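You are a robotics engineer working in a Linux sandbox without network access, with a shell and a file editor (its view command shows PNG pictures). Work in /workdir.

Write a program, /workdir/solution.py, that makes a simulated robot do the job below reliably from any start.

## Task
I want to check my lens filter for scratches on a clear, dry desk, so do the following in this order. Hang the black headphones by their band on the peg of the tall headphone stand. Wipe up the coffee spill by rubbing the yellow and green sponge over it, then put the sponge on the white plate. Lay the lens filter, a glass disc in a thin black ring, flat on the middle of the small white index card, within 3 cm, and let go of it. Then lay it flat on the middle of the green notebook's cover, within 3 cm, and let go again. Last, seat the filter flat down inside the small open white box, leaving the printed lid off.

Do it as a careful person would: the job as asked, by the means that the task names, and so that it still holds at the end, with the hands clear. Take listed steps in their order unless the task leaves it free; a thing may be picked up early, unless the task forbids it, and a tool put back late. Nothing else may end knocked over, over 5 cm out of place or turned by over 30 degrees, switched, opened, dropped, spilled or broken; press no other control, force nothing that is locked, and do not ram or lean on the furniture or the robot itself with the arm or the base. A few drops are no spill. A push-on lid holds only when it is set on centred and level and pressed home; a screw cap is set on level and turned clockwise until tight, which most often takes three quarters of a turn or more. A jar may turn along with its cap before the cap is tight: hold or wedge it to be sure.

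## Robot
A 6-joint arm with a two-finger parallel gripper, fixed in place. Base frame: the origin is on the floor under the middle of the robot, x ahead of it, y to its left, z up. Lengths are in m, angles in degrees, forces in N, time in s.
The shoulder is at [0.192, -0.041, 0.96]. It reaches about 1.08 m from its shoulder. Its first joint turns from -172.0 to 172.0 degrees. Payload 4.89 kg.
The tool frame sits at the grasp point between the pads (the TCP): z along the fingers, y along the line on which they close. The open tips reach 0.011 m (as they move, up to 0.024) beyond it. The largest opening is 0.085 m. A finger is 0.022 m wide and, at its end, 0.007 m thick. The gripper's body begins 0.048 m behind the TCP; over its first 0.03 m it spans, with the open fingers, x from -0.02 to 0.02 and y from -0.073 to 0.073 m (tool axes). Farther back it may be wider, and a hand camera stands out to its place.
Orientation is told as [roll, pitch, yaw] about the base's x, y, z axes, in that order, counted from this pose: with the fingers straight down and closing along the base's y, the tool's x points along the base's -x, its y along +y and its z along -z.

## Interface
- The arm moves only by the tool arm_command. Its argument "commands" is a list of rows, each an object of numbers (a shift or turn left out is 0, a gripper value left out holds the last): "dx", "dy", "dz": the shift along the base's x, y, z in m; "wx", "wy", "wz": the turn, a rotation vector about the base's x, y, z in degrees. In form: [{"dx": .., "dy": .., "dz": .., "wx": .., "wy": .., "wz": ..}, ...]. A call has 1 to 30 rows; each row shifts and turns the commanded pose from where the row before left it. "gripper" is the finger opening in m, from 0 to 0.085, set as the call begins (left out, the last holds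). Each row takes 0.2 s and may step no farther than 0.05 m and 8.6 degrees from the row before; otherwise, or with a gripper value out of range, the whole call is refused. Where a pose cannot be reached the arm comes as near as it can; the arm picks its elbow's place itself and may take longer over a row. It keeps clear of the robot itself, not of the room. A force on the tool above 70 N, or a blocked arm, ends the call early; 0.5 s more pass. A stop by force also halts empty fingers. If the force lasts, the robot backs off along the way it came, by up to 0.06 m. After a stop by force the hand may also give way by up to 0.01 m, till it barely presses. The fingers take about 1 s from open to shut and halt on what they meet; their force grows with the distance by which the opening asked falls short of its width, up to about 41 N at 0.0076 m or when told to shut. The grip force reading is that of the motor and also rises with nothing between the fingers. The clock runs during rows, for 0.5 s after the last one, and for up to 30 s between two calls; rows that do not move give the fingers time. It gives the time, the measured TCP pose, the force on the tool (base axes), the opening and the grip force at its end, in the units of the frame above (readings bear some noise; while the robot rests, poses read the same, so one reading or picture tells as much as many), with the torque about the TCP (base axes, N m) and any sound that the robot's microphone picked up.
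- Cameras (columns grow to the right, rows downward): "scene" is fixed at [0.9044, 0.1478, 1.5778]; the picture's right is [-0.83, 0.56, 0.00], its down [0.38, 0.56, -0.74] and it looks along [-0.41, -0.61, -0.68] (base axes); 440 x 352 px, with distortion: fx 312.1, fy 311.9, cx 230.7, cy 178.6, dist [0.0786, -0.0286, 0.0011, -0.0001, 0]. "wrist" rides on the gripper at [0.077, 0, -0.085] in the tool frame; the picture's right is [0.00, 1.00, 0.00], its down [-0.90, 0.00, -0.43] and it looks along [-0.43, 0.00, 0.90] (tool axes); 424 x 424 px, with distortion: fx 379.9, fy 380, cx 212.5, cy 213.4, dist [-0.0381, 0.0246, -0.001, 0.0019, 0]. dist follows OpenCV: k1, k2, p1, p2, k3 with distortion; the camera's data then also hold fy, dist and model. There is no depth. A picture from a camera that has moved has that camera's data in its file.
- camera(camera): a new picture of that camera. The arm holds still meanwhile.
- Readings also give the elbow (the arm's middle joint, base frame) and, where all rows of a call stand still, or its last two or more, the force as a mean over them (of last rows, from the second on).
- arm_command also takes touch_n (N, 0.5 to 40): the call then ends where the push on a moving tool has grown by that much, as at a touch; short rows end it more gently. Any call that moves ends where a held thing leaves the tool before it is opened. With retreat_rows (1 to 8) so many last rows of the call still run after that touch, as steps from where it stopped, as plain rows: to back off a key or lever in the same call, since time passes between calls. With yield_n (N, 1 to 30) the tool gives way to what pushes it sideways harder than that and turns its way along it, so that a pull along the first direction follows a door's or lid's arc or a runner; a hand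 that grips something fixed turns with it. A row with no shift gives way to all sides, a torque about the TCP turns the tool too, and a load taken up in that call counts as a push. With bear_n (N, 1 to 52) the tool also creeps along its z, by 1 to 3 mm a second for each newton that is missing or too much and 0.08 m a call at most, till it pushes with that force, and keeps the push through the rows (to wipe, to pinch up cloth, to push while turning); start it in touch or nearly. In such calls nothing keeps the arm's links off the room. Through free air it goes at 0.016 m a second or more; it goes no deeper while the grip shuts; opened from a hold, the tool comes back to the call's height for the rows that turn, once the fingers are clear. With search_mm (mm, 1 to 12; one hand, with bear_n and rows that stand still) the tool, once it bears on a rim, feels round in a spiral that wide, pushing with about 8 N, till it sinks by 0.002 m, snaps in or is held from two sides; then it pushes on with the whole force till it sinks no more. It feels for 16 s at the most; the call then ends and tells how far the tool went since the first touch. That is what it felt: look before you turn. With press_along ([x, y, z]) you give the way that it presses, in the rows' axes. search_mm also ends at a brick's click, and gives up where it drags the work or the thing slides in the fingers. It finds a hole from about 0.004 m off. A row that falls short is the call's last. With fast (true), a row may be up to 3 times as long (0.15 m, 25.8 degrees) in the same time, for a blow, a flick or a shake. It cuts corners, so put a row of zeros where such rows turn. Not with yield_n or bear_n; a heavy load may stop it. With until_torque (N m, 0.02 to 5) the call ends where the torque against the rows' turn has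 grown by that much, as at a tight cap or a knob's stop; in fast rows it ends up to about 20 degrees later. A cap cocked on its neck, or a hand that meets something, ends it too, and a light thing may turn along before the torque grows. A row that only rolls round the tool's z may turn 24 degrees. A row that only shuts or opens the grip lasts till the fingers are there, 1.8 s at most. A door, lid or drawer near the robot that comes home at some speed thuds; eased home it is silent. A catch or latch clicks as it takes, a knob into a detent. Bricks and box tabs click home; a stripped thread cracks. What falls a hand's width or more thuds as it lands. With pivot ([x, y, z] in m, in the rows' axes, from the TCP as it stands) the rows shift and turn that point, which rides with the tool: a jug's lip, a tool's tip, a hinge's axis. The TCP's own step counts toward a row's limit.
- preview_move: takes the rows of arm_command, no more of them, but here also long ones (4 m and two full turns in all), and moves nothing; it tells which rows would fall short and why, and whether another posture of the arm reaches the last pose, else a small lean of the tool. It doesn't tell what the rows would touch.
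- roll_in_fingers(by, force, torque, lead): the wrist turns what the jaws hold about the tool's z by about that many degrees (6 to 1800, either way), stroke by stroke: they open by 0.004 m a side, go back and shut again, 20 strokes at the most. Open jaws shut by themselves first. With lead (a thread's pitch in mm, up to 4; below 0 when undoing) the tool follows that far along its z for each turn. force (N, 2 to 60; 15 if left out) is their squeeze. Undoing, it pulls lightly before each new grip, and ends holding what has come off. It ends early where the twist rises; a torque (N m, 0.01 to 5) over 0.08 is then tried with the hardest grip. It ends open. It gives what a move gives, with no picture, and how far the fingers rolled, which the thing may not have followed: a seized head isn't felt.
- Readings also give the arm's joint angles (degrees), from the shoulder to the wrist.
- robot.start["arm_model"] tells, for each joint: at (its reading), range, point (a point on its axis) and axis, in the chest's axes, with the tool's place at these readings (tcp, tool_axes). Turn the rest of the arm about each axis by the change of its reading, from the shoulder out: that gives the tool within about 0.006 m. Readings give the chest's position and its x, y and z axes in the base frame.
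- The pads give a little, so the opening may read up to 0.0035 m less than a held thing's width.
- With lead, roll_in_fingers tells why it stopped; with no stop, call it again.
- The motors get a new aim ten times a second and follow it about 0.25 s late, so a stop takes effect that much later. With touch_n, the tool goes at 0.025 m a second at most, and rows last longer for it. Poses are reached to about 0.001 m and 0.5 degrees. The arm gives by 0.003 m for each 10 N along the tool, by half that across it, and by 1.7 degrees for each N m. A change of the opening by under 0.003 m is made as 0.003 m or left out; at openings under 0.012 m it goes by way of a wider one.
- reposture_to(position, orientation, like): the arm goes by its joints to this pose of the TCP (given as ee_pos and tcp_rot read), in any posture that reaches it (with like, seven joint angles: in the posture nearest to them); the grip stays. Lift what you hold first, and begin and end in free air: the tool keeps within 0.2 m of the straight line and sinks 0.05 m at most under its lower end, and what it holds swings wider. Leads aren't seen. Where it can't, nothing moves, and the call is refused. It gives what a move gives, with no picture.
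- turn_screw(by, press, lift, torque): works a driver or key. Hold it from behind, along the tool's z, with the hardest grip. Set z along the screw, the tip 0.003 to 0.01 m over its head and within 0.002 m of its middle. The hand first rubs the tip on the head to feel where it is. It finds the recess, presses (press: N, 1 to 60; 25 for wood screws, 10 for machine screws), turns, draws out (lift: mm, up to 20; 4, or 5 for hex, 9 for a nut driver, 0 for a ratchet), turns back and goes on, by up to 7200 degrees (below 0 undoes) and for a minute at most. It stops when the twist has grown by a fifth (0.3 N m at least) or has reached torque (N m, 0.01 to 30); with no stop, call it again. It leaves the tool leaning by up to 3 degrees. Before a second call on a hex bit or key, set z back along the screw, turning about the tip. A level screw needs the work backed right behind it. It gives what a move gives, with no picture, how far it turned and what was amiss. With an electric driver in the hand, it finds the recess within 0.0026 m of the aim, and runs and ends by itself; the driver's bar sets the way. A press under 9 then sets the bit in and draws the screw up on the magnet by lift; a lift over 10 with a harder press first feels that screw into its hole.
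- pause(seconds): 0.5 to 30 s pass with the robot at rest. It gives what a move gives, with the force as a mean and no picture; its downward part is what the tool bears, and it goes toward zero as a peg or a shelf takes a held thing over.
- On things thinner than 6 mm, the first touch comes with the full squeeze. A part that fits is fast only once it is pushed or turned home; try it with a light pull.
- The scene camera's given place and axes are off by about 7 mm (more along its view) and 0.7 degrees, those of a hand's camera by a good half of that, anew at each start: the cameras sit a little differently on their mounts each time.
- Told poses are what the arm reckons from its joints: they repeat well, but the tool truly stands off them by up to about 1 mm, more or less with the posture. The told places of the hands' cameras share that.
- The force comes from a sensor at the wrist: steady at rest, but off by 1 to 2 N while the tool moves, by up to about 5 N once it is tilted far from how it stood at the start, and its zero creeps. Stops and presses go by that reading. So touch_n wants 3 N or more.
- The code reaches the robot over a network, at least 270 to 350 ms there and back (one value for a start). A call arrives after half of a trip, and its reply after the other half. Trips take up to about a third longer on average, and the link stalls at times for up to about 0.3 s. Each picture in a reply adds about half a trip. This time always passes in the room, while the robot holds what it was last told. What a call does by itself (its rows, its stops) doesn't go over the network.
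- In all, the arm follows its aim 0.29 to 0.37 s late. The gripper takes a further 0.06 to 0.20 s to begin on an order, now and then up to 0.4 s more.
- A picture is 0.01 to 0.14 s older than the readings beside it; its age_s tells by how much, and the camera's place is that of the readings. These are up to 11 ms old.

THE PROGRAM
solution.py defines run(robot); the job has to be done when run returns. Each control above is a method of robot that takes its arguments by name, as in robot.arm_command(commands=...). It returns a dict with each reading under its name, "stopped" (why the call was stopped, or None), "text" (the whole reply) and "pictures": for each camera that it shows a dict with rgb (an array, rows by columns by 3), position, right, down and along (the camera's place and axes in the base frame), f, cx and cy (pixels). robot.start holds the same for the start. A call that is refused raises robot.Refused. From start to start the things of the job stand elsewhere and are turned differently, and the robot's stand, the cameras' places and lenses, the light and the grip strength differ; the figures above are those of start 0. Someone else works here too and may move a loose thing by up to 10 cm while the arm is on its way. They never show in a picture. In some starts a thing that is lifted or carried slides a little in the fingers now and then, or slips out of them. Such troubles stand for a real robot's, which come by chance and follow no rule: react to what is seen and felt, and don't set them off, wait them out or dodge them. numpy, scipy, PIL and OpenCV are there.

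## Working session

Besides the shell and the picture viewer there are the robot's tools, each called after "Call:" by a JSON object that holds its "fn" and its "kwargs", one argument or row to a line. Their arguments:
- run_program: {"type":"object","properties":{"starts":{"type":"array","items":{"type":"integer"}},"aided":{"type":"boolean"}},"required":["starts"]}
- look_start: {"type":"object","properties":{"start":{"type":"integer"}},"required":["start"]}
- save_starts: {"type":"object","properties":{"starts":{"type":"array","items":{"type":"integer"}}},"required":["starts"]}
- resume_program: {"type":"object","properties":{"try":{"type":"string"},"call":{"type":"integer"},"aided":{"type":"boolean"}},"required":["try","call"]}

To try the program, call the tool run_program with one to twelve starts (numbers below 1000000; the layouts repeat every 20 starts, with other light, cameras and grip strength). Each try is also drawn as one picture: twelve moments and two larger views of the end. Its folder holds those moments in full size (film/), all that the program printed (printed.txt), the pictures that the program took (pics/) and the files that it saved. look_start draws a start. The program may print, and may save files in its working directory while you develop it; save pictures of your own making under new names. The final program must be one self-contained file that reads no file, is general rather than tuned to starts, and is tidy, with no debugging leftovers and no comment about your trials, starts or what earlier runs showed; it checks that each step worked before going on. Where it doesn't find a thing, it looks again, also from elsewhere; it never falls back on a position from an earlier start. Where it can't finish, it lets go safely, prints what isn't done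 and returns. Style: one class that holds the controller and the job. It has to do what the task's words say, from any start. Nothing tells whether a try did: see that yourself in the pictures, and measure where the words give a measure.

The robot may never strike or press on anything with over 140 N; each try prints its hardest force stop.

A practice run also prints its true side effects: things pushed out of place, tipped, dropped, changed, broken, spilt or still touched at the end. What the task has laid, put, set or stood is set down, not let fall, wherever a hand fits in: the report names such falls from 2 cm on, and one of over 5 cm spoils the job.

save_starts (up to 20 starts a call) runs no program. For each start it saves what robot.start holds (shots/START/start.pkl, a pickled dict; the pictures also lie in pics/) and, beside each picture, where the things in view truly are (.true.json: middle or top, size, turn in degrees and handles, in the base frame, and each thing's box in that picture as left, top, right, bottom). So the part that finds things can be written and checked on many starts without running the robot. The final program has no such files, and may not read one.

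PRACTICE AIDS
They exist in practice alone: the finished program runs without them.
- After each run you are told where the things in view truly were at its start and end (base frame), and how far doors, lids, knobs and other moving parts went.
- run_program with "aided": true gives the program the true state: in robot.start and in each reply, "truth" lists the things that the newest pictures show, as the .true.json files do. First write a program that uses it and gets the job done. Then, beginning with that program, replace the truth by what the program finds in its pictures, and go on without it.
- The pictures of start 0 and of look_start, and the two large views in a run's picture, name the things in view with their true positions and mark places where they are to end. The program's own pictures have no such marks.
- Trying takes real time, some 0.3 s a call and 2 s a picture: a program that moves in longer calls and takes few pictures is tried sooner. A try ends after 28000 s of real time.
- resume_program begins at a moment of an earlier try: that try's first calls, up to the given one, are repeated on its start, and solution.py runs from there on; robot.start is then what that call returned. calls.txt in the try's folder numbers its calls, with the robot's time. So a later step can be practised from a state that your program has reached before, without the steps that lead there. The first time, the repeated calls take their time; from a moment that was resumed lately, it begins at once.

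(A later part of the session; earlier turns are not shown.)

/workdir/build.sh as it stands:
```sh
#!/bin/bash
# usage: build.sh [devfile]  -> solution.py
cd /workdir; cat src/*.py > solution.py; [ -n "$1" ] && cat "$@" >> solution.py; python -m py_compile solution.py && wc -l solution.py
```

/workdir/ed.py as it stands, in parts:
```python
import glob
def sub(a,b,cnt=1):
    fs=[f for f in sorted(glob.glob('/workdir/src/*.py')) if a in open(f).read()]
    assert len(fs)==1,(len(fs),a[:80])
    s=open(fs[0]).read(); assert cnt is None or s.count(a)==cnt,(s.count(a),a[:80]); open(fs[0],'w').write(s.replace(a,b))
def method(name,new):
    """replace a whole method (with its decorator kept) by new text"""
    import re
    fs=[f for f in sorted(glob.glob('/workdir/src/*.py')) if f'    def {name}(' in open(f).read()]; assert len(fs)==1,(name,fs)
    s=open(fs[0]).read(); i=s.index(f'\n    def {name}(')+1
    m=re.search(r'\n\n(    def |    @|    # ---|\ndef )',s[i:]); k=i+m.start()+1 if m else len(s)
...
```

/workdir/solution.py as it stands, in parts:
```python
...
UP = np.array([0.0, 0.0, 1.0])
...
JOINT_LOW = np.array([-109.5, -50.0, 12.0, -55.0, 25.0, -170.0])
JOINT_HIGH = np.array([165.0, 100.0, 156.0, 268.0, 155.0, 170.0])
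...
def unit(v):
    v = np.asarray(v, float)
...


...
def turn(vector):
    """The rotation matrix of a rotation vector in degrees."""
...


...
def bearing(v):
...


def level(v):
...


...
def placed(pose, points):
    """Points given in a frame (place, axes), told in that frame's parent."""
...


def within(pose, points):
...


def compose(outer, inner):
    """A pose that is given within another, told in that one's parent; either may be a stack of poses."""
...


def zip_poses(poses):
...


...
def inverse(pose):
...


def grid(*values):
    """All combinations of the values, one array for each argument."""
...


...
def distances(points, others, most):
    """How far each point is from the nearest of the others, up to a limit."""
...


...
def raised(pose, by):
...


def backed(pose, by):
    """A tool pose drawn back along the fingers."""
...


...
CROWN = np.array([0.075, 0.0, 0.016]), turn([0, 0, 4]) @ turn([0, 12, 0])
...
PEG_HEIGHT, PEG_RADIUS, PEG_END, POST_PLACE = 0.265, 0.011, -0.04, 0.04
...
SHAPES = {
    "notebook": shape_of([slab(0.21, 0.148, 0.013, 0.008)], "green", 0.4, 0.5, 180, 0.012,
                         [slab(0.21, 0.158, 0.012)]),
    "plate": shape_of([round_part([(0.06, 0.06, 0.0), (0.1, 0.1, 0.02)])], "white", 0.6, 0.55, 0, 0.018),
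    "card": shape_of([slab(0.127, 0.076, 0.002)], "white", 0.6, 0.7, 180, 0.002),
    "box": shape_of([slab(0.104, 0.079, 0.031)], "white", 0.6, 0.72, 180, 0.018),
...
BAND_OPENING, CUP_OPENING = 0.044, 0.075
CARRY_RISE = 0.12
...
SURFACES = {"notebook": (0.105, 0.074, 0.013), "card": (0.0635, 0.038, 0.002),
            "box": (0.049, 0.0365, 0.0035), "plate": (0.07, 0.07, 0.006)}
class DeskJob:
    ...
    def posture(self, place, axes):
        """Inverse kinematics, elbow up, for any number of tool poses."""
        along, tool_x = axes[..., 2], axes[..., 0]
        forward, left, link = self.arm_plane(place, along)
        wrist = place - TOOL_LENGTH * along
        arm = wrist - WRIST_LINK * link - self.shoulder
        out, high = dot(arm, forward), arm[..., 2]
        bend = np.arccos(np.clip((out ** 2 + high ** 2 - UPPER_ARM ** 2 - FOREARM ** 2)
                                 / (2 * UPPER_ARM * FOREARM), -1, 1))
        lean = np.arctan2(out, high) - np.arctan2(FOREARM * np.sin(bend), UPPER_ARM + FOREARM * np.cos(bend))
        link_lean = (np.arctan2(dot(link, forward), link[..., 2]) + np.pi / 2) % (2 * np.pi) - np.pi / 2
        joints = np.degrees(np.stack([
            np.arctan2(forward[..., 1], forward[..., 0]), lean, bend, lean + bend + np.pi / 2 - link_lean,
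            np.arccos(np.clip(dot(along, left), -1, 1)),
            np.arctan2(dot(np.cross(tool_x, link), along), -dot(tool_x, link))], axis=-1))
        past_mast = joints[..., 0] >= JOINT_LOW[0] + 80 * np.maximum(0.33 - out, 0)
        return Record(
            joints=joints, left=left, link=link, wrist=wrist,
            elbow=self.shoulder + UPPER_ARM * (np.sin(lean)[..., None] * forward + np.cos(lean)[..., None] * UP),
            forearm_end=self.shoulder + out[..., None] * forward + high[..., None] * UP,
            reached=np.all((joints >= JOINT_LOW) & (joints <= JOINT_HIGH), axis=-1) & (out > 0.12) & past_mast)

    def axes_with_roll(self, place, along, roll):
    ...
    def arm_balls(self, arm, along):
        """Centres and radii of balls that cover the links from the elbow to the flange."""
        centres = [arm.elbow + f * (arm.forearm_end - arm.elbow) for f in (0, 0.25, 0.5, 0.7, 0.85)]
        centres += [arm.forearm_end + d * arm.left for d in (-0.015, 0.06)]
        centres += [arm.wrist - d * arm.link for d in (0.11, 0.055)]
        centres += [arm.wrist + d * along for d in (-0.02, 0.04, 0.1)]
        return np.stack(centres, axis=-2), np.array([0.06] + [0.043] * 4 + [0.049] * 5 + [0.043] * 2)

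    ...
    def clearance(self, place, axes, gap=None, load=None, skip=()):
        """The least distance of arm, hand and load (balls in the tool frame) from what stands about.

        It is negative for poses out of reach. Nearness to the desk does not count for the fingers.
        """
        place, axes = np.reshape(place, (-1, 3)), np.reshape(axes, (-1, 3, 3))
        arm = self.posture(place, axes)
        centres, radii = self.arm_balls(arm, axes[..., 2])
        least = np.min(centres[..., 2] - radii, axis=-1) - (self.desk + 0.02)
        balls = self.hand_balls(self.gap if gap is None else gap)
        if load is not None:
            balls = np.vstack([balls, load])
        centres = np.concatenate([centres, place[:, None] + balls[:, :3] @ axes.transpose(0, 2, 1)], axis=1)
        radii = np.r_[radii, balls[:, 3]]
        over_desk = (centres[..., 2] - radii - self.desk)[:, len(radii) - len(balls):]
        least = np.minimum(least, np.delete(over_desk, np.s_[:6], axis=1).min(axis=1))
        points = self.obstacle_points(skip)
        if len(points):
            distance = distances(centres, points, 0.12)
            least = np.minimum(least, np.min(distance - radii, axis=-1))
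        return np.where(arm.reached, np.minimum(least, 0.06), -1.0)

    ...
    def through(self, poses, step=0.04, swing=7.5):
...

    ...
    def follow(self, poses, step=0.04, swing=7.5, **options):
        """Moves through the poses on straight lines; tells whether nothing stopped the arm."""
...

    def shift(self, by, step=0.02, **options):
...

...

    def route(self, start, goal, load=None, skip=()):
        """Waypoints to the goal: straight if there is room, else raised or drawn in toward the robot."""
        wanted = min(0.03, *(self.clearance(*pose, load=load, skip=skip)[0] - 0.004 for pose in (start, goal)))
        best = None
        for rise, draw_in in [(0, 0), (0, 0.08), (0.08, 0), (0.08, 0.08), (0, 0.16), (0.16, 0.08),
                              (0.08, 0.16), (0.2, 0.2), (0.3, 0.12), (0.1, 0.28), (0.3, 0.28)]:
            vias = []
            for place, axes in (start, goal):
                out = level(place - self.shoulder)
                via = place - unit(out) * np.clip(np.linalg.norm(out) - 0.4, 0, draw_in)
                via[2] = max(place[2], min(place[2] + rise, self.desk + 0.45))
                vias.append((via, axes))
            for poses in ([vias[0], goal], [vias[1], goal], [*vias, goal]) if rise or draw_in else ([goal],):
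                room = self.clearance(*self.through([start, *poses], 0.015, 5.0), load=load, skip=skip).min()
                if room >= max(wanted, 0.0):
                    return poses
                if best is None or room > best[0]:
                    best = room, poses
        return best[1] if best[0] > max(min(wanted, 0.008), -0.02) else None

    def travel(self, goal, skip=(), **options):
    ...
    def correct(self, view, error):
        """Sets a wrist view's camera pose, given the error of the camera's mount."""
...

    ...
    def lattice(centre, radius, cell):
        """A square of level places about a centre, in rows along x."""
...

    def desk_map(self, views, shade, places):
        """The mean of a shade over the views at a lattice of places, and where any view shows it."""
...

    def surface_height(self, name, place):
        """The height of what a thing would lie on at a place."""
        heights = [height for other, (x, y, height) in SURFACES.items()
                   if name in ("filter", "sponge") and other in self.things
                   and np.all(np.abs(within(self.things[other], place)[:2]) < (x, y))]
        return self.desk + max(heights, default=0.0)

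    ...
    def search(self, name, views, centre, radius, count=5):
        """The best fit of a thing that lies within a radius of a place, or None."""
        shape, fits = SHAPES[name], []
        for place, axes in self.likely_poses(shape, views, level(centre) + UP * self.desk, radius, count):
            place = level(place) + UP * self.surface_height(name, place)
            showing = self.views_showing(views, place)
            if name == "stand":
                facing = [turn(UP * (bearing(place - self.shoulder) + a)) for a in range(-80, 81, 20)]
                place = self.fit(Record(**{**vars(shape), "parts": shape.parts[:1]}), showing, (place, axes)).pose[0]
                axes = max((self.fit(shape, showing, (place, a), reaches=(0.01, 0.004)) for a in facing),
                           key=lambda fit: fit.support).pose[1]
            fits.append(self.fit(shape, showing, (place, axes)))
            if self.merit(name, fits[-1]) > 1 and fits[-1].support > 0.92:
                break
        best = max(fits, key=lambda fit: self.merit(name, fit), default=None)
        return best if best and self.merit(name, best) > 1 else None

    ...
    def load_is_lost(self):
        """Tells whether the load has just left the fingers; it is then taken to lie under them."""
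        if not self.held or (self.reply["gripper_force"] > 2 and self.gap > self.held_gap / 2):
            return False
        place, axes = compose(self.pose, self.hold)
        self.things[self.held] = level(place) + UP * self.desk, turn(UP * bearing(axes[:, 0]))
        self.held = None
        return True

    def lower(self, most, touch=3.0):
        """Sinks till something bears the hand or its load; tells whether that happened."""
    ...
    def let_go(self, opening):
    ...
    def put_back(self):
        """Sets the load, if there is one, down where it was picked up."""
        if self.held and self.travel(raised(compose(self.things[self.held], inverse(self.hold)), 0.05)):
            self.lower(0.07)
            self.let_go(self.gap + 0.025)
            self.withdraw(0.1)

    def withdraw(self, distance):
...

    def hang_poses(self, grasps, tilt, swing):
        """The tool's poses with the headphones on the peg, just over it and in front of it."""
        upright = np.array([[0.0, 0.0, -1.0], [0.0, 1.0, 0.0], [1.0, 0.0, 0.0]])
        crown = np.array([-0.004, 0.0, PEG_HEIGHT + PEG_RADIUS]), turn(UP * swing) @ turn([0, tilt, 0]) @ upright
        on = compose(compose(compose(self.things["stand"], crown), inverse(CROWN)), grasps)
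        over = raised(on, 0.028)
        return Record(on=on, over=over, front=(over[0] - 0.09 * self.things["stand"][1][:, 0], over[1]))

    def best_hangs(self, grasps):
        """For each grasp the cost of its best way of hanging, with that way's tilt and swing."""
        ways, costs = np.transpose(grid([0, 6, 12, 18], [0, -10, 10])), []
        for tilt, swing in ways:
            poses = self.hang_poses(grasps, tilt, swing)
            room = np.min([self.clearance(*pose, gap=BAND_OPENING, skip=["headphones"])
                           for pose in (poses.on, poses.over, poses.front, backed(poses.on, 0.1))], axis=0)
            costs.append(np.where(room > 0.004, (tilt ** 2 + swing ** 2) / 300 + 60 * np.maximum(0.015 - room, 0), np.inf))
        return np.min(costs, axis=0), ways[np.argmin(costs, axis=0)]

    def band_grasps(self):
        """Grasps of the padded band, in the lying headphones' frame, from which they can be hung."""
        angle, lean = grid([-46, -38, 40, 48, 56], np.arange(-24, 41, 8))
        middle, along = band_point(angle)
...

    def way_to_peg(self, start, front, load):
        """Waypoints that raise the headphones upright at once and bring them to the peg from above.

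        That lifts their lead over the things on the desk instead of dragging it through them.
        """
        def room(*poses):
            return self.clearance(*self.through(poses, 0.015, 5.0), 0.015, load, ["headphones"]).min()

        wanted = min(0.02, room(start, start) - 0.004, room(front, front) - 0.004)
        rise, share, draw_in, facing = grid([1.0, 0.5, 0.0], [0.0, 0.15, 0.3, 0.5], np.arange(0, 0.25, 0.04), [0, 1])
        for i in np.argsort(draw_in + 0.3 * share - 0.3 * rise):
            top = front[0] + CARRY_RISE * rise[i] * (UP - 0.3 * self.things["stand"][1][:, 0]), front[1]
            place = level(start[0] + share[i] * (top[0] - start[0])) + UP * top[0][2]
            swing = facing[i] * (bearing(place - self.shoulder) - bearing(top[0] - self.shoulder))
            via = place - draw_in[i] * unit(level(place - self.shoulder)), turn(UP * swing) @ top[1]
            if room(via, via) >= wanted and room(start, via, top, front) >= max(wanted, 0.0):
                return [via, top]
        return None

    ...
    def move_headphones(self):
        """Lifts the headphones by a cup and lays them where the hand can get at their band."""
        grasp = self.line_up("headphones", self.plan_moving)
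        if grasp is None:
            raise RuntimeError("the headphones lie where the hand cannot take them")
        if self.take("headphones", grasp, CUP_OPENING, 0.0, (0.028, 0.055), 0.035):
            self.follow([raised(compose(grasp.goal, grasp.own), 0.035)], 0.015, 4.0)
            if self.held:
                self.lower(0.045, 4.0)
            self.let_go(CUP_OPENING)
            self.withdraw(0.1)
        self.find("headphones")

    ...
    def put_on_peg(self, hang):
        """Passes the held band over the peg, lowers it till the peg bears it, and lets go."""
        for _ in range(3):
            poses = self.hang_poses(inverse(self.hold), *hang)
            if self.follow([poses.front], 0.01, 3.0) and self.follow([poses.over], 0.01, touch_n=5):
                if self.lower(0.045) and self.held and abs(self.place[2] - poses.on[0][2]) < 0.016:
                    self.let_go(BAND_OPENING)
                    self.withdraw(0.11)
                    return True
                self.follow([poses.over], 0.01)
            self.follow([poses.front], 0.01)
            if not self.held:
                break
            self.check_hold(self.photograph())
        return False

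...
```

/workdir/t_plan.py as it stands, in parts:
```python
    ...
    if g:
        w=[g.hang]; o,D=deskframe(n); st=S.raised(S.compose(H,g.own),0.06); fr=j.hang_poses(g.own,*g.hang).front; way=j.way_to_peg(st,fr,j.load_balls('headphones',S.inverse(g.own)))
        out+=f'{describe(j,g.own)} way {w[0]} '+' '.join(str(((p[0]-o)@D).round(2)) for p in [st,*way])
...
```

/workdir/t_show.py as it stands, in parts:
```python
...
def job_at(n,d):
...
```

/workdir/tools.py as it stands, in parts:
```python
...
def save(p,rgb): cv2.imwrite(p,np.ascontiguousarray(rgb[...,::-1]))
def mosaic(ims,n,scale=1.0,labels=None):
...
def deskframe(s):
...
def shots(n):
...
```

View /workdir/tmp/a.png

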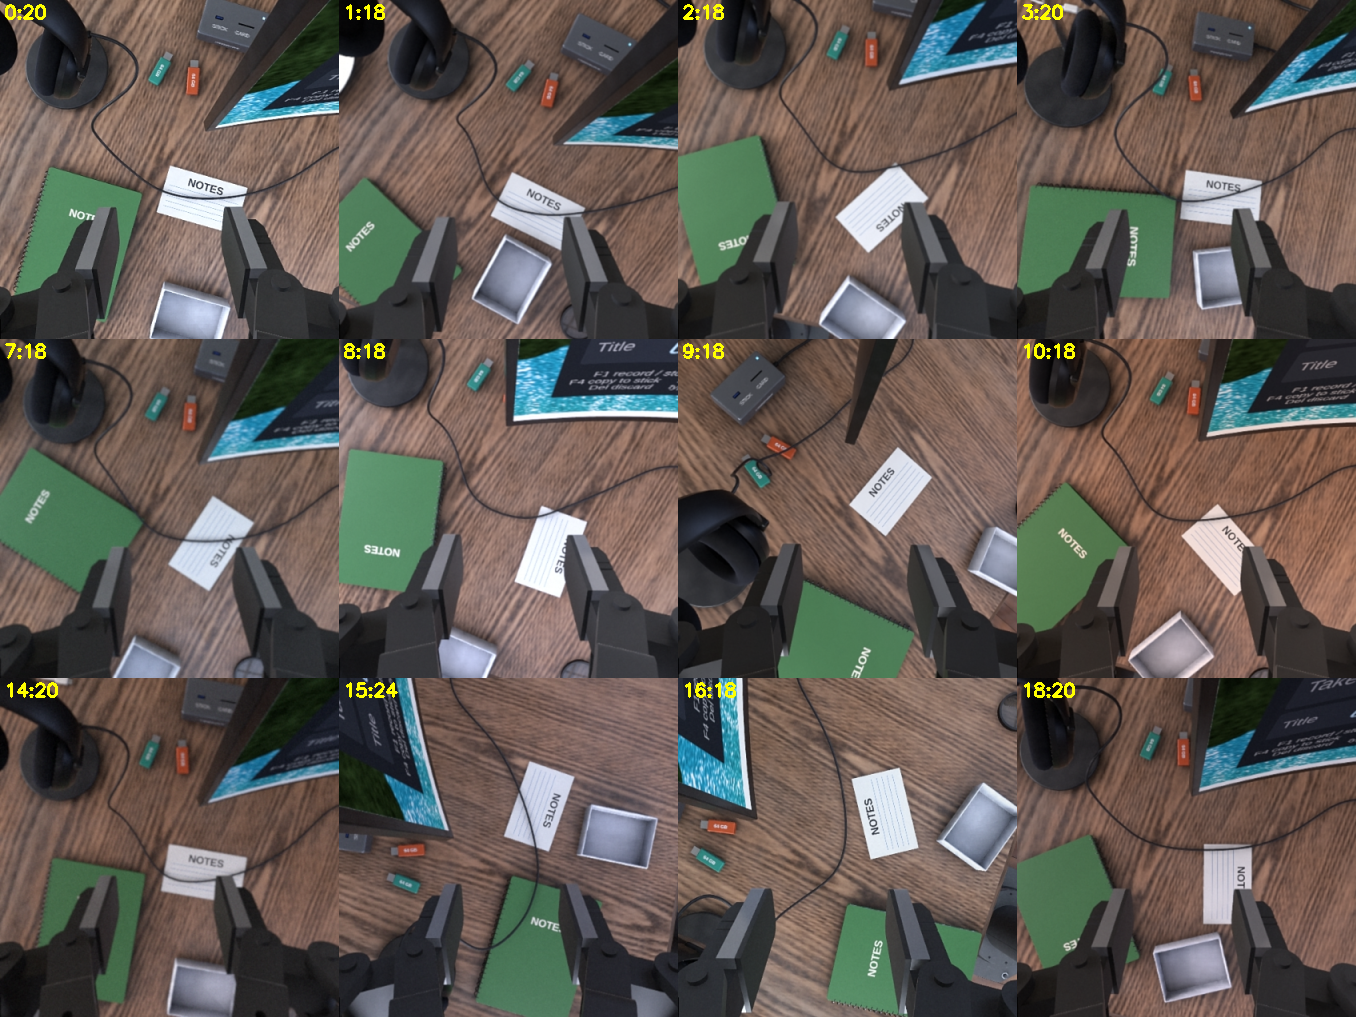

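View /workdir/runs/013_start7/film.png

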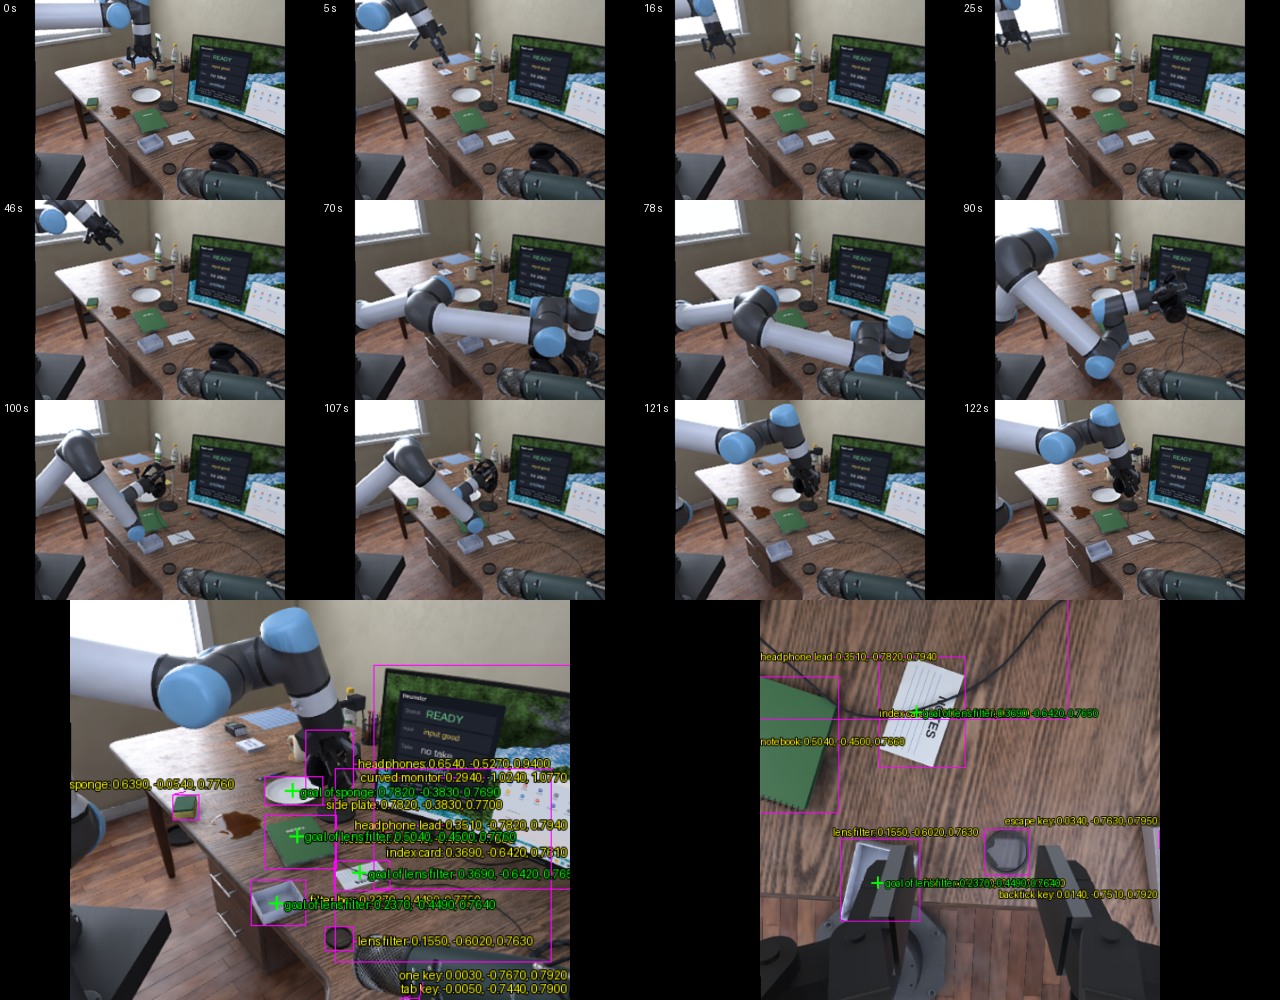

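```bash
cd /workdir; cat > t_dbg.py <<'EOF'
from t_show import *
from solution import *
np.set_printoptions(linewidth=200,suppress=True,precision=3)
for n in (0,1,2,3,7,8,9,10,14,15,16,18):
    D=shots(n); d=[x for x in D if x['who'].startswith('hang_on')][-1]; j=job_at(n,d)
    arm=j.posture(*zip_poses([j.pose])); c,r=j.arm_balls(arm,j.axes[None,:,2]); 
    box=placed(j.things['box'],SHAPES['box'].skin)
    print(n,'pitch %.0f'%np.degrees(np.arcsin(j.axes[2,2])),'clear',j.clearance(*j.pose,skip=['headphones']),'low',(c[0,:,2]-r-j.desk)[[4,5,6,7]],'box',(distances(c[0],box,1)-r)[[4,5,6,7]], arm.joints.round())
EOF
python t_dbg.py; grep -v "search\b" runs/013_start15/log.txt | sed -n 34,62p | cut -c1-190
```

```text
0 pitch 13 clear [0.008] low [0.094 0.037 0.037 0.028] box [0.091 0.025 0.064 0.124] [[-66.  58.  92. 254.  68. 136.]]
1 pitch 9 clear [0.032] low [0.121 0.062 0.062 0.052] box [0.126 0.065 0.076 0.117] [[-53.  51. 104. 254.  77. 131.]]
2 pitch 6 clear [0.042] low [0.135 0.072 0.072 0.062] box [0.115 0.052 0.053 0.086] [[-78.  45. 121. 263.  53. 137.]]
3 pitch 11 clear [0.021] low [0.112 0.051 0.051 0.041] box [0.153 0.101 0.109 0.142] [[-75.  51. 109. 263.  61. 137.]]
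7 pitch 13 clear [0.006] low [0.097 0.036 0.036 0.026] box [0.08  0.02  0.008 0.036] [[-70.  53. 108. 266.  59. 142.]]
8 pitch 13 clear [0.008] low [0.1   0.038 0.038 0.028] box [0.071 0.008 0.05  0.113] [[-50.  53. 109. 264.  85. 133.]]
9 pitch 4 clear [0.05] low [0.141 0.08  0.08  0.07 ] box [0.186 0.13  0.193 0.256] [[ -51.   46.  115.  255.   83. -138.]]
10 pitch 7 clear [-1.] low [0.134 0.069 0.069 0.059] box [0.107 0.042 0.068 0.119] [[-62.  43. 131. 272.  72. 134.]]
14 pitch 7 clear [0.032] low [0.125 0.062 0.062 0.052] box [0.135 0.081 0.089 0.126] [[-81.  46. 120. 265.  53. 140.]]
15 pitch 5 clear [-1.] low [0.143 0.079 0.079 0.069] box [0.208 0.156 0.222 0.287] [[  -7.   42.  132.  269.   92. -136.]]
16 pitch 10 clear [0.022] low [0.114 0.052 0.052 0.042] box [0.221 0.185 0.255 0.324] [[ -35.   50.  111.  262.  109. -137.]]
18 pitch 10 clear [0.014] low [0.103 0.054 0.054 0.044] box [0.1   0.057 0.024 0.014] [[-80.  64.  73. 245.  33. 148.]]
85.0 take<hang_headphones<run 6  p [ 0.7241 -0.6083  0.8572] F [-0.6, -0.1, -3.2] gap 0.0151 39.5 q [ -51   68   23   92   90 -136]  
PIC 14 hang_headphones<run<<module><_run_code<_run_module_as_main
  fit check_hold 0.93 0.21 shift [  3.6   3.8 -13.1] turn [-1.1 -3.   0.7]
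89.5 face_peg<hang_headphones<run<<module> 47  p [ 0.6609 -0.5505  1.0232] F [0.2, -0.7, 0.2] gap 0.0 22.0 q [ -51   32   91  174   92 -134] STOP stopped in row 14: the held thing left the t
94.5 travel<look_at<find 19  p [0.6862 0.0586 1.0407] F [0.0, -0.2, 0.1] gap 0.0 22.1 q [   2   14   99  132  114 -116]  
PIC 15 look_at<find<hang_headphones<run
  notice stand 0.0018 [ 0.7557 -0.0103  0.7605] 0
99.6 travel<look_at<find 17  p [ 0.638  -0.5392  0.9539] F [0.2, -0.5, -0.4] gap 0.0 22.2 q [ -47   40   68  120  107 -123]  
PIC 16 look_at<find<hang_headphones<run
  notice headphones 0.1375 [ 0.7422 -0.6352  0.7605] -63
104.0 travel<line_up<move_headphones<hang_headphones 5 {'gripper': 0.085} p [ 0.6712 -0.6179  0.9307] F [-0.3, 0.3, -0.6] gap 0.0852 0.1 q [ -54   59   30   90   90 -149]  
PIC 17 line_up<move_headphones<hang_headphones<run<<module>
  notice headphones 0.0017 [ 0.7417 -0.6363  0.7605] -64
106.8 grip<take<move_headphones<hang_headphones<run 4 {'gripper': 0.075} p [ 0.6713 -0.6179  0.9309] F [-0.3, 0.3, -0.5] gap 0.0751 0.1 q [ -54   59   30   90   90 -149]  
108.1 take<move_headphones<hang_headphones<run 1  p [ 0.6704 -0.6191  0.8914] F [-0.6, -0.1, -0.2] gap 0.0751 0.1 q [ -54   60   35   95   90 -149]  
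112.2 take<move_headphones<hang_headphones<run 8 {'touch_n': 7} p [ 0.6707 -0.6194  0.8205] F [-0.3, 0.0, -0.1] gap 0.0751 0.1 q [ -54   62   40  103   90 -149]  
114.9 grip<close_on<take<move_headphones<hang_headphones 4 {'gripper': 0.0} p [ 0.6709 -0.6193  0.8214] F [-0.8, 0.2, 0.3] gap 0.0464 38.4 q [ -54   62   40  103   89 -149]  
116.8 take<move_headphones<hang_headphones 4  p [ 0.6704 -0.6193  0.8558] F [-0.5, 0.2, -3.5] gap 0.0464 38.2 q [ -54   61   38   99   90 -149]  
119.7 move_headphones<hang_headphones<run<<module> 9  p [ 0.5718 -0.5439  0.8557] F [0.0, 0.3, -3.1] gap 0.046 37.6 q [ -57   42   75  117   90 -152]  
122.4 lower<move_headphones<hang_headphones 12 {'touch_n': 4.0} p [ 0.5718 -0.5437  0.8309] F [-0.1, 0.2, -2.1] gap 0.046 37.3 q [ -57   43   76  119   90 -152] STOP stopped in row 9: the fo
124.8 grip<let_go<move_headphones<hang_headphones<run 4 {'gripper': 0.075} p [ 0.5716 -0.5438  0.831 ] F [-0.4, 0.3, -0.3] gap 0.0751 0.2 q [ -57   43   76  119   90 -152]  
127.3 withdraw<move_headphones<hang_headphones 7  p [ 0.5716 -0.5433  0.9312] F [-0.3, 0.4, -0.7] gap 0.0751 0.1 q [ -57   37   70  108   90 -152]  
129.3 travel<look_at<find 4  p [ 0.6309 -0.5202  0.9631] F [-0.6, -0.3, -0.2] gap 0.0751 0.0 q [ -49   33   80  132   98 -157]  
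PIC 18 look_at<find<move_headphones<hang_headphones
  notice headphones 0.0058 [ 0.6437 -0.5663  0.7698] -64
132.6 travel<line_up<hang_headphones<run 6 {'gripper': 0.085} p [ 0.7124 -0.5959  0.9058] F [-0.7, 0.3, -0.1] gap 0.0852 0.1 q [ -51   63   26   90   90 -123]  
PIC 19 line_up<hang_headphones<run<<module><_run_code
  notice headphones 0.0046 [ 0.6437 -0.5692  0.7698] -62
135.7 grip<take<hang_headphones<run<<module> 4 {'gripper': 0.044} p [ 0.7124 -0.5961  0.9059] F [-0.9, 0.5, -0.4] gap 0.0439 0.1 q [ -51   63   26   90   90 -123]  
```

```bash
cd /workdir; python - <<'EOF'
from ed import *
sub('''        past_mast = joints[..., 0] >= JOINT_LOW[0] + 80 * np.maximum(0.33 - out, 0)
''','''        past_mast = joints[..., 0] - JOINT_LOW[0] - 80 * np.maximum(0.33 - out, 0)
        spare = np.minimum(joints - JOINT_LOW, JOINT_HIGH - joints).min(axis=-1)
''')
sub('''            reached=np.all((joints >= JOINT_LOW) & (joints <= JOINT_HIGH), axis=-1) & (out > 0.12) & past_mast)
''','''            spare=np.min([spare, past_mast, 200 * (out - 0.12)], axis=0))
''')
sub('''"""Inverse kinematics, elbow up, for any number of tool poses."""''','''"""Inverse kinematics, elbow up, for any number of tool poses; spare: degrees left to the nearest limit."""''')
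sub('np.where(arm.reached, np.minimum(least, 0.06), -1.0)','np.minimum(least, np.where(arm.spare >= 0, 0.06, 0.01 * (arm.spare - 1)))')
sub('[0.06] + [0.043] * 4 + [0.049] * 5 + [0.043] * 2','[0.06] + [0.043] * 4 + [0.056] * 3 + [0.049] * 2 + [0.043] * 2')
sub('''    def route(self, start, goal, load=None, skip=()):''','''    def leeway(self, poses, gap=None, load=None, skip=()):
        """By how much the room along a way exceeds what is wanted: 3 cm, or less close to tight ends."""
        room = self.clearance(*self.through([poses[0], *poses], 0.015, 5.0), gap, load, skip)
        easing = 0.002 * np.arange(len(room)) - 0.004
        return np.min(room - np.minimum(0.03, np.minimum(room[0] + easing, room[-1] + easing[::-1]))), room

    def route(self, start, goal, load=None, skip=()):''')
method('route','''
    def route(self, start, goal, load=None, skip=()):
        """Waypoints to the goal: straight if there is room, else raised or drawn in toward the robot."""
        best = -np.inf, None
        for rise, draw_in in [(0, 0), (0.04, 0), (0, 0.08), (0.08, 0), (0.08, 0.08), (0, 0.16), (0.16, 0.08),
                              (0.08, 0.16), (0.2, 0.2), (0.3, 0.12), (0.1, 0.28), (0.3, 0.28)]:
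            vias = []
            for place, axes in (start, goal):
                out = level(place - self.shoulder)
                via = place - unit(out) * np.clip(np.linalg.norm(out) - 0.4, 0, draw_in)
                via[2] = max(place[2], min(place[2] + rise, self.desk + 0.45))
                vias.append((via, axes))
            for poses in ([vias[0], goal], [vias[1], goal], [*vias, goal]) if rise or draw_in else ([goal],):
                leeway, room = self.leeway([start, *poses], load=load, skip=skip)
                if leeway >= 0 and room[-1] > 0:
                    return poses
                if leeway > best[0] and room[-1] > 0 and room.min() > min(0.012, room[0] - 0.004, room[-1] - 0.004):
                    best = leeway, poses
        return best[1]
''')
method('way_to_peg','''
    def way_to_peg(self, start, front, load):
        """Waypoints that raise the headphones upright at once and bring them to the peg from above.

        That lifts their lead over the things on the desk instead of dragging it through them.
        """
        rise, share, draw_in, facing = grid([1.0, 0.5, 0.0], [0.0, 0.15, 0.3, 0.5], np.arange(0, 0.25, 0.04), [0, 1])
        for i in np.argsort(draw_in + 0.3 * share - 0.3 * rise):
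            top = front[0] + CARRY_RISE * rise[i] * (UP - 0.3 * self.things["stand"][1][:, 0]), front[1]
            place = level(start[0] + share[i] * (top[0] - start[0])) + UP * top[0][2]
            swing = facing[i] * (bearing(place - self.shoulder) - bearing(top[0] - self.shoulder))
            via = place - draw_in[i] * unit(level(place - self.shoulder)), turn(UP * swing) @ top[1]
            if self.clearance(*via, 0.015, load, ["headphones"])[0] > 0.02:
                leeway, room = self.leeway([start, via, top, front], 0.015, load, ["headphones"])
                if leeway > -0.01 and room.min() > 0:
                    return [via, top]
        return None
''')
method('hang_poses','''
    def hang_poses(self, grasps, tilt, swing):
        """The tool's poses with the headphones on the peg, just over it and in front of it, and on leaving."""
        upright = np.array([[0.0, 0.0, -1.0], [0.0, 1.0, 0.0], [1.0, 0.0, 0.0]])
        crown = np.array([-0.004, 0.0, PEG_HEIGHT + PEG_RADIUS]), turn(UP * swing) @ turn([0, tilt, 0]) @ upright
        on = compose(compose(compose(self.things["stand"], crown), inverse(CROWN)), grasps)
        over = raised(on, 0.028)
        return Record(on=on, over=over, front=(over[0] - 0.09 * self.things["stand"][1][:, 0], over[1]),
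                      leaving=[backed(on, 0.045), raised(backed(on, 0.115), 0.035)])
''')
method('best_hangs','''
    def best_hangs(self, grasps):
        """For each grasp the cost of its best way of hanging, with that way's tilt and swing."""
        ways, costs = np.transpose(grid([2, 7, 12, 17], [0, -10, 10])), []
        for tilt, swing in ways:
            poses = self.hang_poses(grasps, tilt, swing)
            by_stand, elsewhere = [np.min([self.clearance(*pose, gap=BAND_OPENING, skip=skip)
                                           for pose in (poses.on, poses.over, poses.front, *poses.leaving)], axis=0)
                                   for skip in (["headphones"], ["headphones", "stand"])]
            cost = (tilt ** 2 + swing ** 2) / 300 + 60 * np.maximum(0.015 - by_stand, 0) + 40 * np.maximum(0.04 - elsewhere, 0)
            costs.append(np.where((by_stand > 0.004) & (elsewhere > 0.018), cost, np.inf))
        return np.min(costs, axis=0), ways[np.argmin(costs, axis=0)]
''')
sub('''                    self.let_go(BAND_OPENING)
                    self.withdraw(0.11)
''','''                    self.let_go(BAND_OPENING)
                    self.follow(poses.leaving, 0.015)
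''')
sub('''                self.lower(0.045, 4.0)
            self.let_go(CUP_OPENING)
            self.withdraw(0.1)
''','''                self.lower(0.045, 6.0)
            self.lay_down(CUP_OPENING)
''')
sub('''            self.lower(0.07)
            self.let_go(self.gap + 0.025)
            self.withdraw(0.1)
''','''            self.lower(0.07, 4.0)
            self.lay_down(self.gap + 0.025)
''')
method('withdraw','''
    def lay_down(self, opening):
        """Lets go of a load that rests on a level surface, and draws the hand back."""
        name = self.held
        self.let_go(opening)
        if name:
            self.things[name] = self.at_rest(name, self.things[name])
        self.shift(-0.1 * self.axes[:, 2], 0.012)
''')
sub('''        place, axes = compose(self.pose, self.hold)
        self.things[self.held] = level(place) + UP * self.desk, turn(UP * bearing(axes[:, 0]))
''','''        self.things[self.held] = self.at_rest(self.held, compose(self.pose, self.hold))
''')
method('surface_height','''
    def at_rest(self, name, pose):
        """A thing's pose when it lies level on whatever is under that place."""
        heights = [height for other, (x, y, height) in SURFACES.items()
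                   if name in ("filter", "sponge") and other in self.things
                   and np.all(np.abs(within(self.things[other], pose[0])[:2]) < (x, y))]
        return level(pose[0]) + UP * (self.desk + max(heights, default=0.0)), turn(UP * bearing(pose[1][:, 0]))
''')
sub('''            place = level(place) + UP * self.surface_height(name, place)
''','''            place, axes = self.at_rest(name, (place, axes))
''')
EOF
./build.sh;  (python t_plan.py 0 3 5 9 10 1 2 4 6 12 > tmp/o1.txt 2>&1 &) ; python t_plan.py 14 18 7 8 11 13 15 16 17 19 | cut -c1-170; sleep 3; cut -c1-170 tmp/o1.txt
cat > t_spill.py <<'EOF'
from t_show import *
from solution import *
ims=[];L=[]
for n in (0,1,2,3,7,8,9,10,14,15,16,18):
    D=shots(n); d=D[14]; j=job_at(n,d); V=[j.correct(x['view'],d['err']) for x in D[:9]]
    for v in V: v.maps={}
    o,R=deskframe(n); P=j.lattice(np.zeros(3),0.3,0.003)@R.T+o+R@[-0.14,-0.22,0.76]
    m,sh=j.desk_map(V,'brown',P); med=np.median(m[sh])
    ims.append(cv2.applyColorMap(np.uint8(np.clip((m-med)*170+60,0,255)*sh)[::-1],cv2.COLORMAP_TURBO)[...,::-1]); L.append(n)
save('tmp/a.png',mosaic(ims,4,1.5,L))
EOF
python t_spill.py
```

```text
1100 solution.py
14 r=0.92 TURN cup ang 134 lean 0 by 0 [-0.053 -0.053] q [ 40. -10.] [ 64. -11.]; ang 48 lean 0 way [7. 0.] [ 0.54 -0.08  0.86] [ 0.51 -0.11  1.16] [-0.06 -0.15  1.16] 3.
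18 r=1.03 TURN cup ang 138 lean -20 by -40 [-0.088 -0.053] q [23. -4.] [29. 41.]; ang -39 lean 8 way [12. 10.] [ 0.56 -0.21  0.86] [ 0.56 -0.21  1.17] [ 0.06 -0.14  1.17]
7 r=0.89 ang -47 lean 8 way [12.  0.] [ 0.67 -0.12  0.86] [ 0.62 -0.18  1.16] [ 0.06 -0.15  1.16] 0.5
8 r=0.83 ang -38 lean 0 way [7. 0.] [ 0.67 -0.11  0.86] [ 0.67 -0.11  1.17] [ 0.05 -0.15  1.17] 0.5
11 r=0.85 ang -46 lean 0 way [7. 0.] [ 0.67 -0.12  0.86] [ 0.49 -0.13  1.16] [ 0.06 -0.15  1.16] 0.7
13 r=0.89 ang -47 lean 8 way [12.  0.] [ 0.67 -0.12  0.86] [ 0.62 -0.18  1.16] [ 0.06 -0.15  1.16] 0.6
15 r=0.84 ang -46 lean 0 way [7. 0.] [ 0.67 -0.12  0.86] [ 0.58 -0.2   1.16] [ 0.06 -0.15  1.16] 0.6
16 r=0.82 ang -38 lean 0 way [7. 0.] [ 0.67 -0.11  0.86] [ 0.58 -0.11  1.17] [ 0.05 -0.15  1.17] 0.5
17 r=0.95 TURN cup ang 136 lean -10 by 20 [-0.071 -0.071] q [43. -8.] [ 77. -31.]; ang 48 lean 0 way [7. 0.] [ 0.49 -0.1   0.86] [ 0.49 -0.1   1.16] [-0.06 -0.15  1.16] 3
19 r=1.00 TURN cup ang -132 lean -10 by -20 [-0.071 -0.071] q [25. 28.] [62. 50.]; ang -39 lean 8 way [12. 10.] [ 0.59 -0.21  0.86] [ 0.59 -0.21  1.17] [ 0.06 -0.14  1.17
0 r=1.00 TURN cup ang -132 lean -10 by -20 [-0.106 -0.071] q [25. 28.] [67. 52.]; ang -46 lean 0 way [7. 0.] [ 0.55 -0.22  0.86] [ 0.55 -0.22  1.16] [ 0.06 -0.15  1.16] 3
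3 r=0.95 TURN cup ang 136 lean -10 by 20 [-0.071 -0.071] q [43. -8.] [ 77. -31.]; ang 48 lean 0 way [7. 0.] [ 0.49 -0.1   0.86] [ 0.49 -0.1   1.16] [-0.06 -0.15  1.16] 3.
5 r=0.94 TURN cup ang -130 lean 0 by 0 [-0.071 -0.071] q [  36. -149.] [  68. -148.]; ang -38 lean 0 way [7. 0.] [ 0.6  -0.18  0.86] [ 0.6  -0.18  1.17] [ 0.05 -0.15  1.1
9 r=0.80 ang 48 lean 0 way [7. 0.] [ 0.52 -0.13  0.86] [ 0.52 -0.13  1.16] [-0.06 -0.15  1.16] 0.5
10 r=0.78 ang -38 lean 0 way [7. 0.] [ 0.67 -0.11  0.86] [ 0.48 -0.12  1.17] [ 0.05 -0.15  1.17] 0.7
1 r=0.88 ang -39 lean 8 way [12. 10.] [ 0.67 -0.11  0.86] [ 0.65 -0.14  1.17] [ 0.06 -0.14  1.17] 0.4
2 r=0.88 ang -47 lean 8 way [12.  0.] [ 0.67 -0.12  0.86] [ 0.61 -0.17  1.16] [ 0.06 -0.15  1.16] 0.4
4 r=0.85 ang -46 lean 0 way [7. 0.] [ 0.67 -0.12  0.86] [ 0.49 -0.13  1.16] [ 0.06 -0.15  1.16] 0.6
6 r=0.92 TURN cup ang 134 lean 0 by 0 [-0.071 -0.071] q [36. -6.] [68. -5.]; ang 48 lean 0 way [7. 0.] [ 0.52 -0.1   0.86] [ 0.52 -0.1   1.16] [-0.06 -0.15  1.16] 3.3
12 r=0.99 TURN cup ang 136 lean -10 by -20 [-0.106 -0.071] q [23. -6.] [58. 18.]; ang -46 lean 0 way [7. 0.] [ 0.55 -0.22  0.86] [ 0.55 -0.22  1.16] [ 0.06 -0.15  1.16] 3
```

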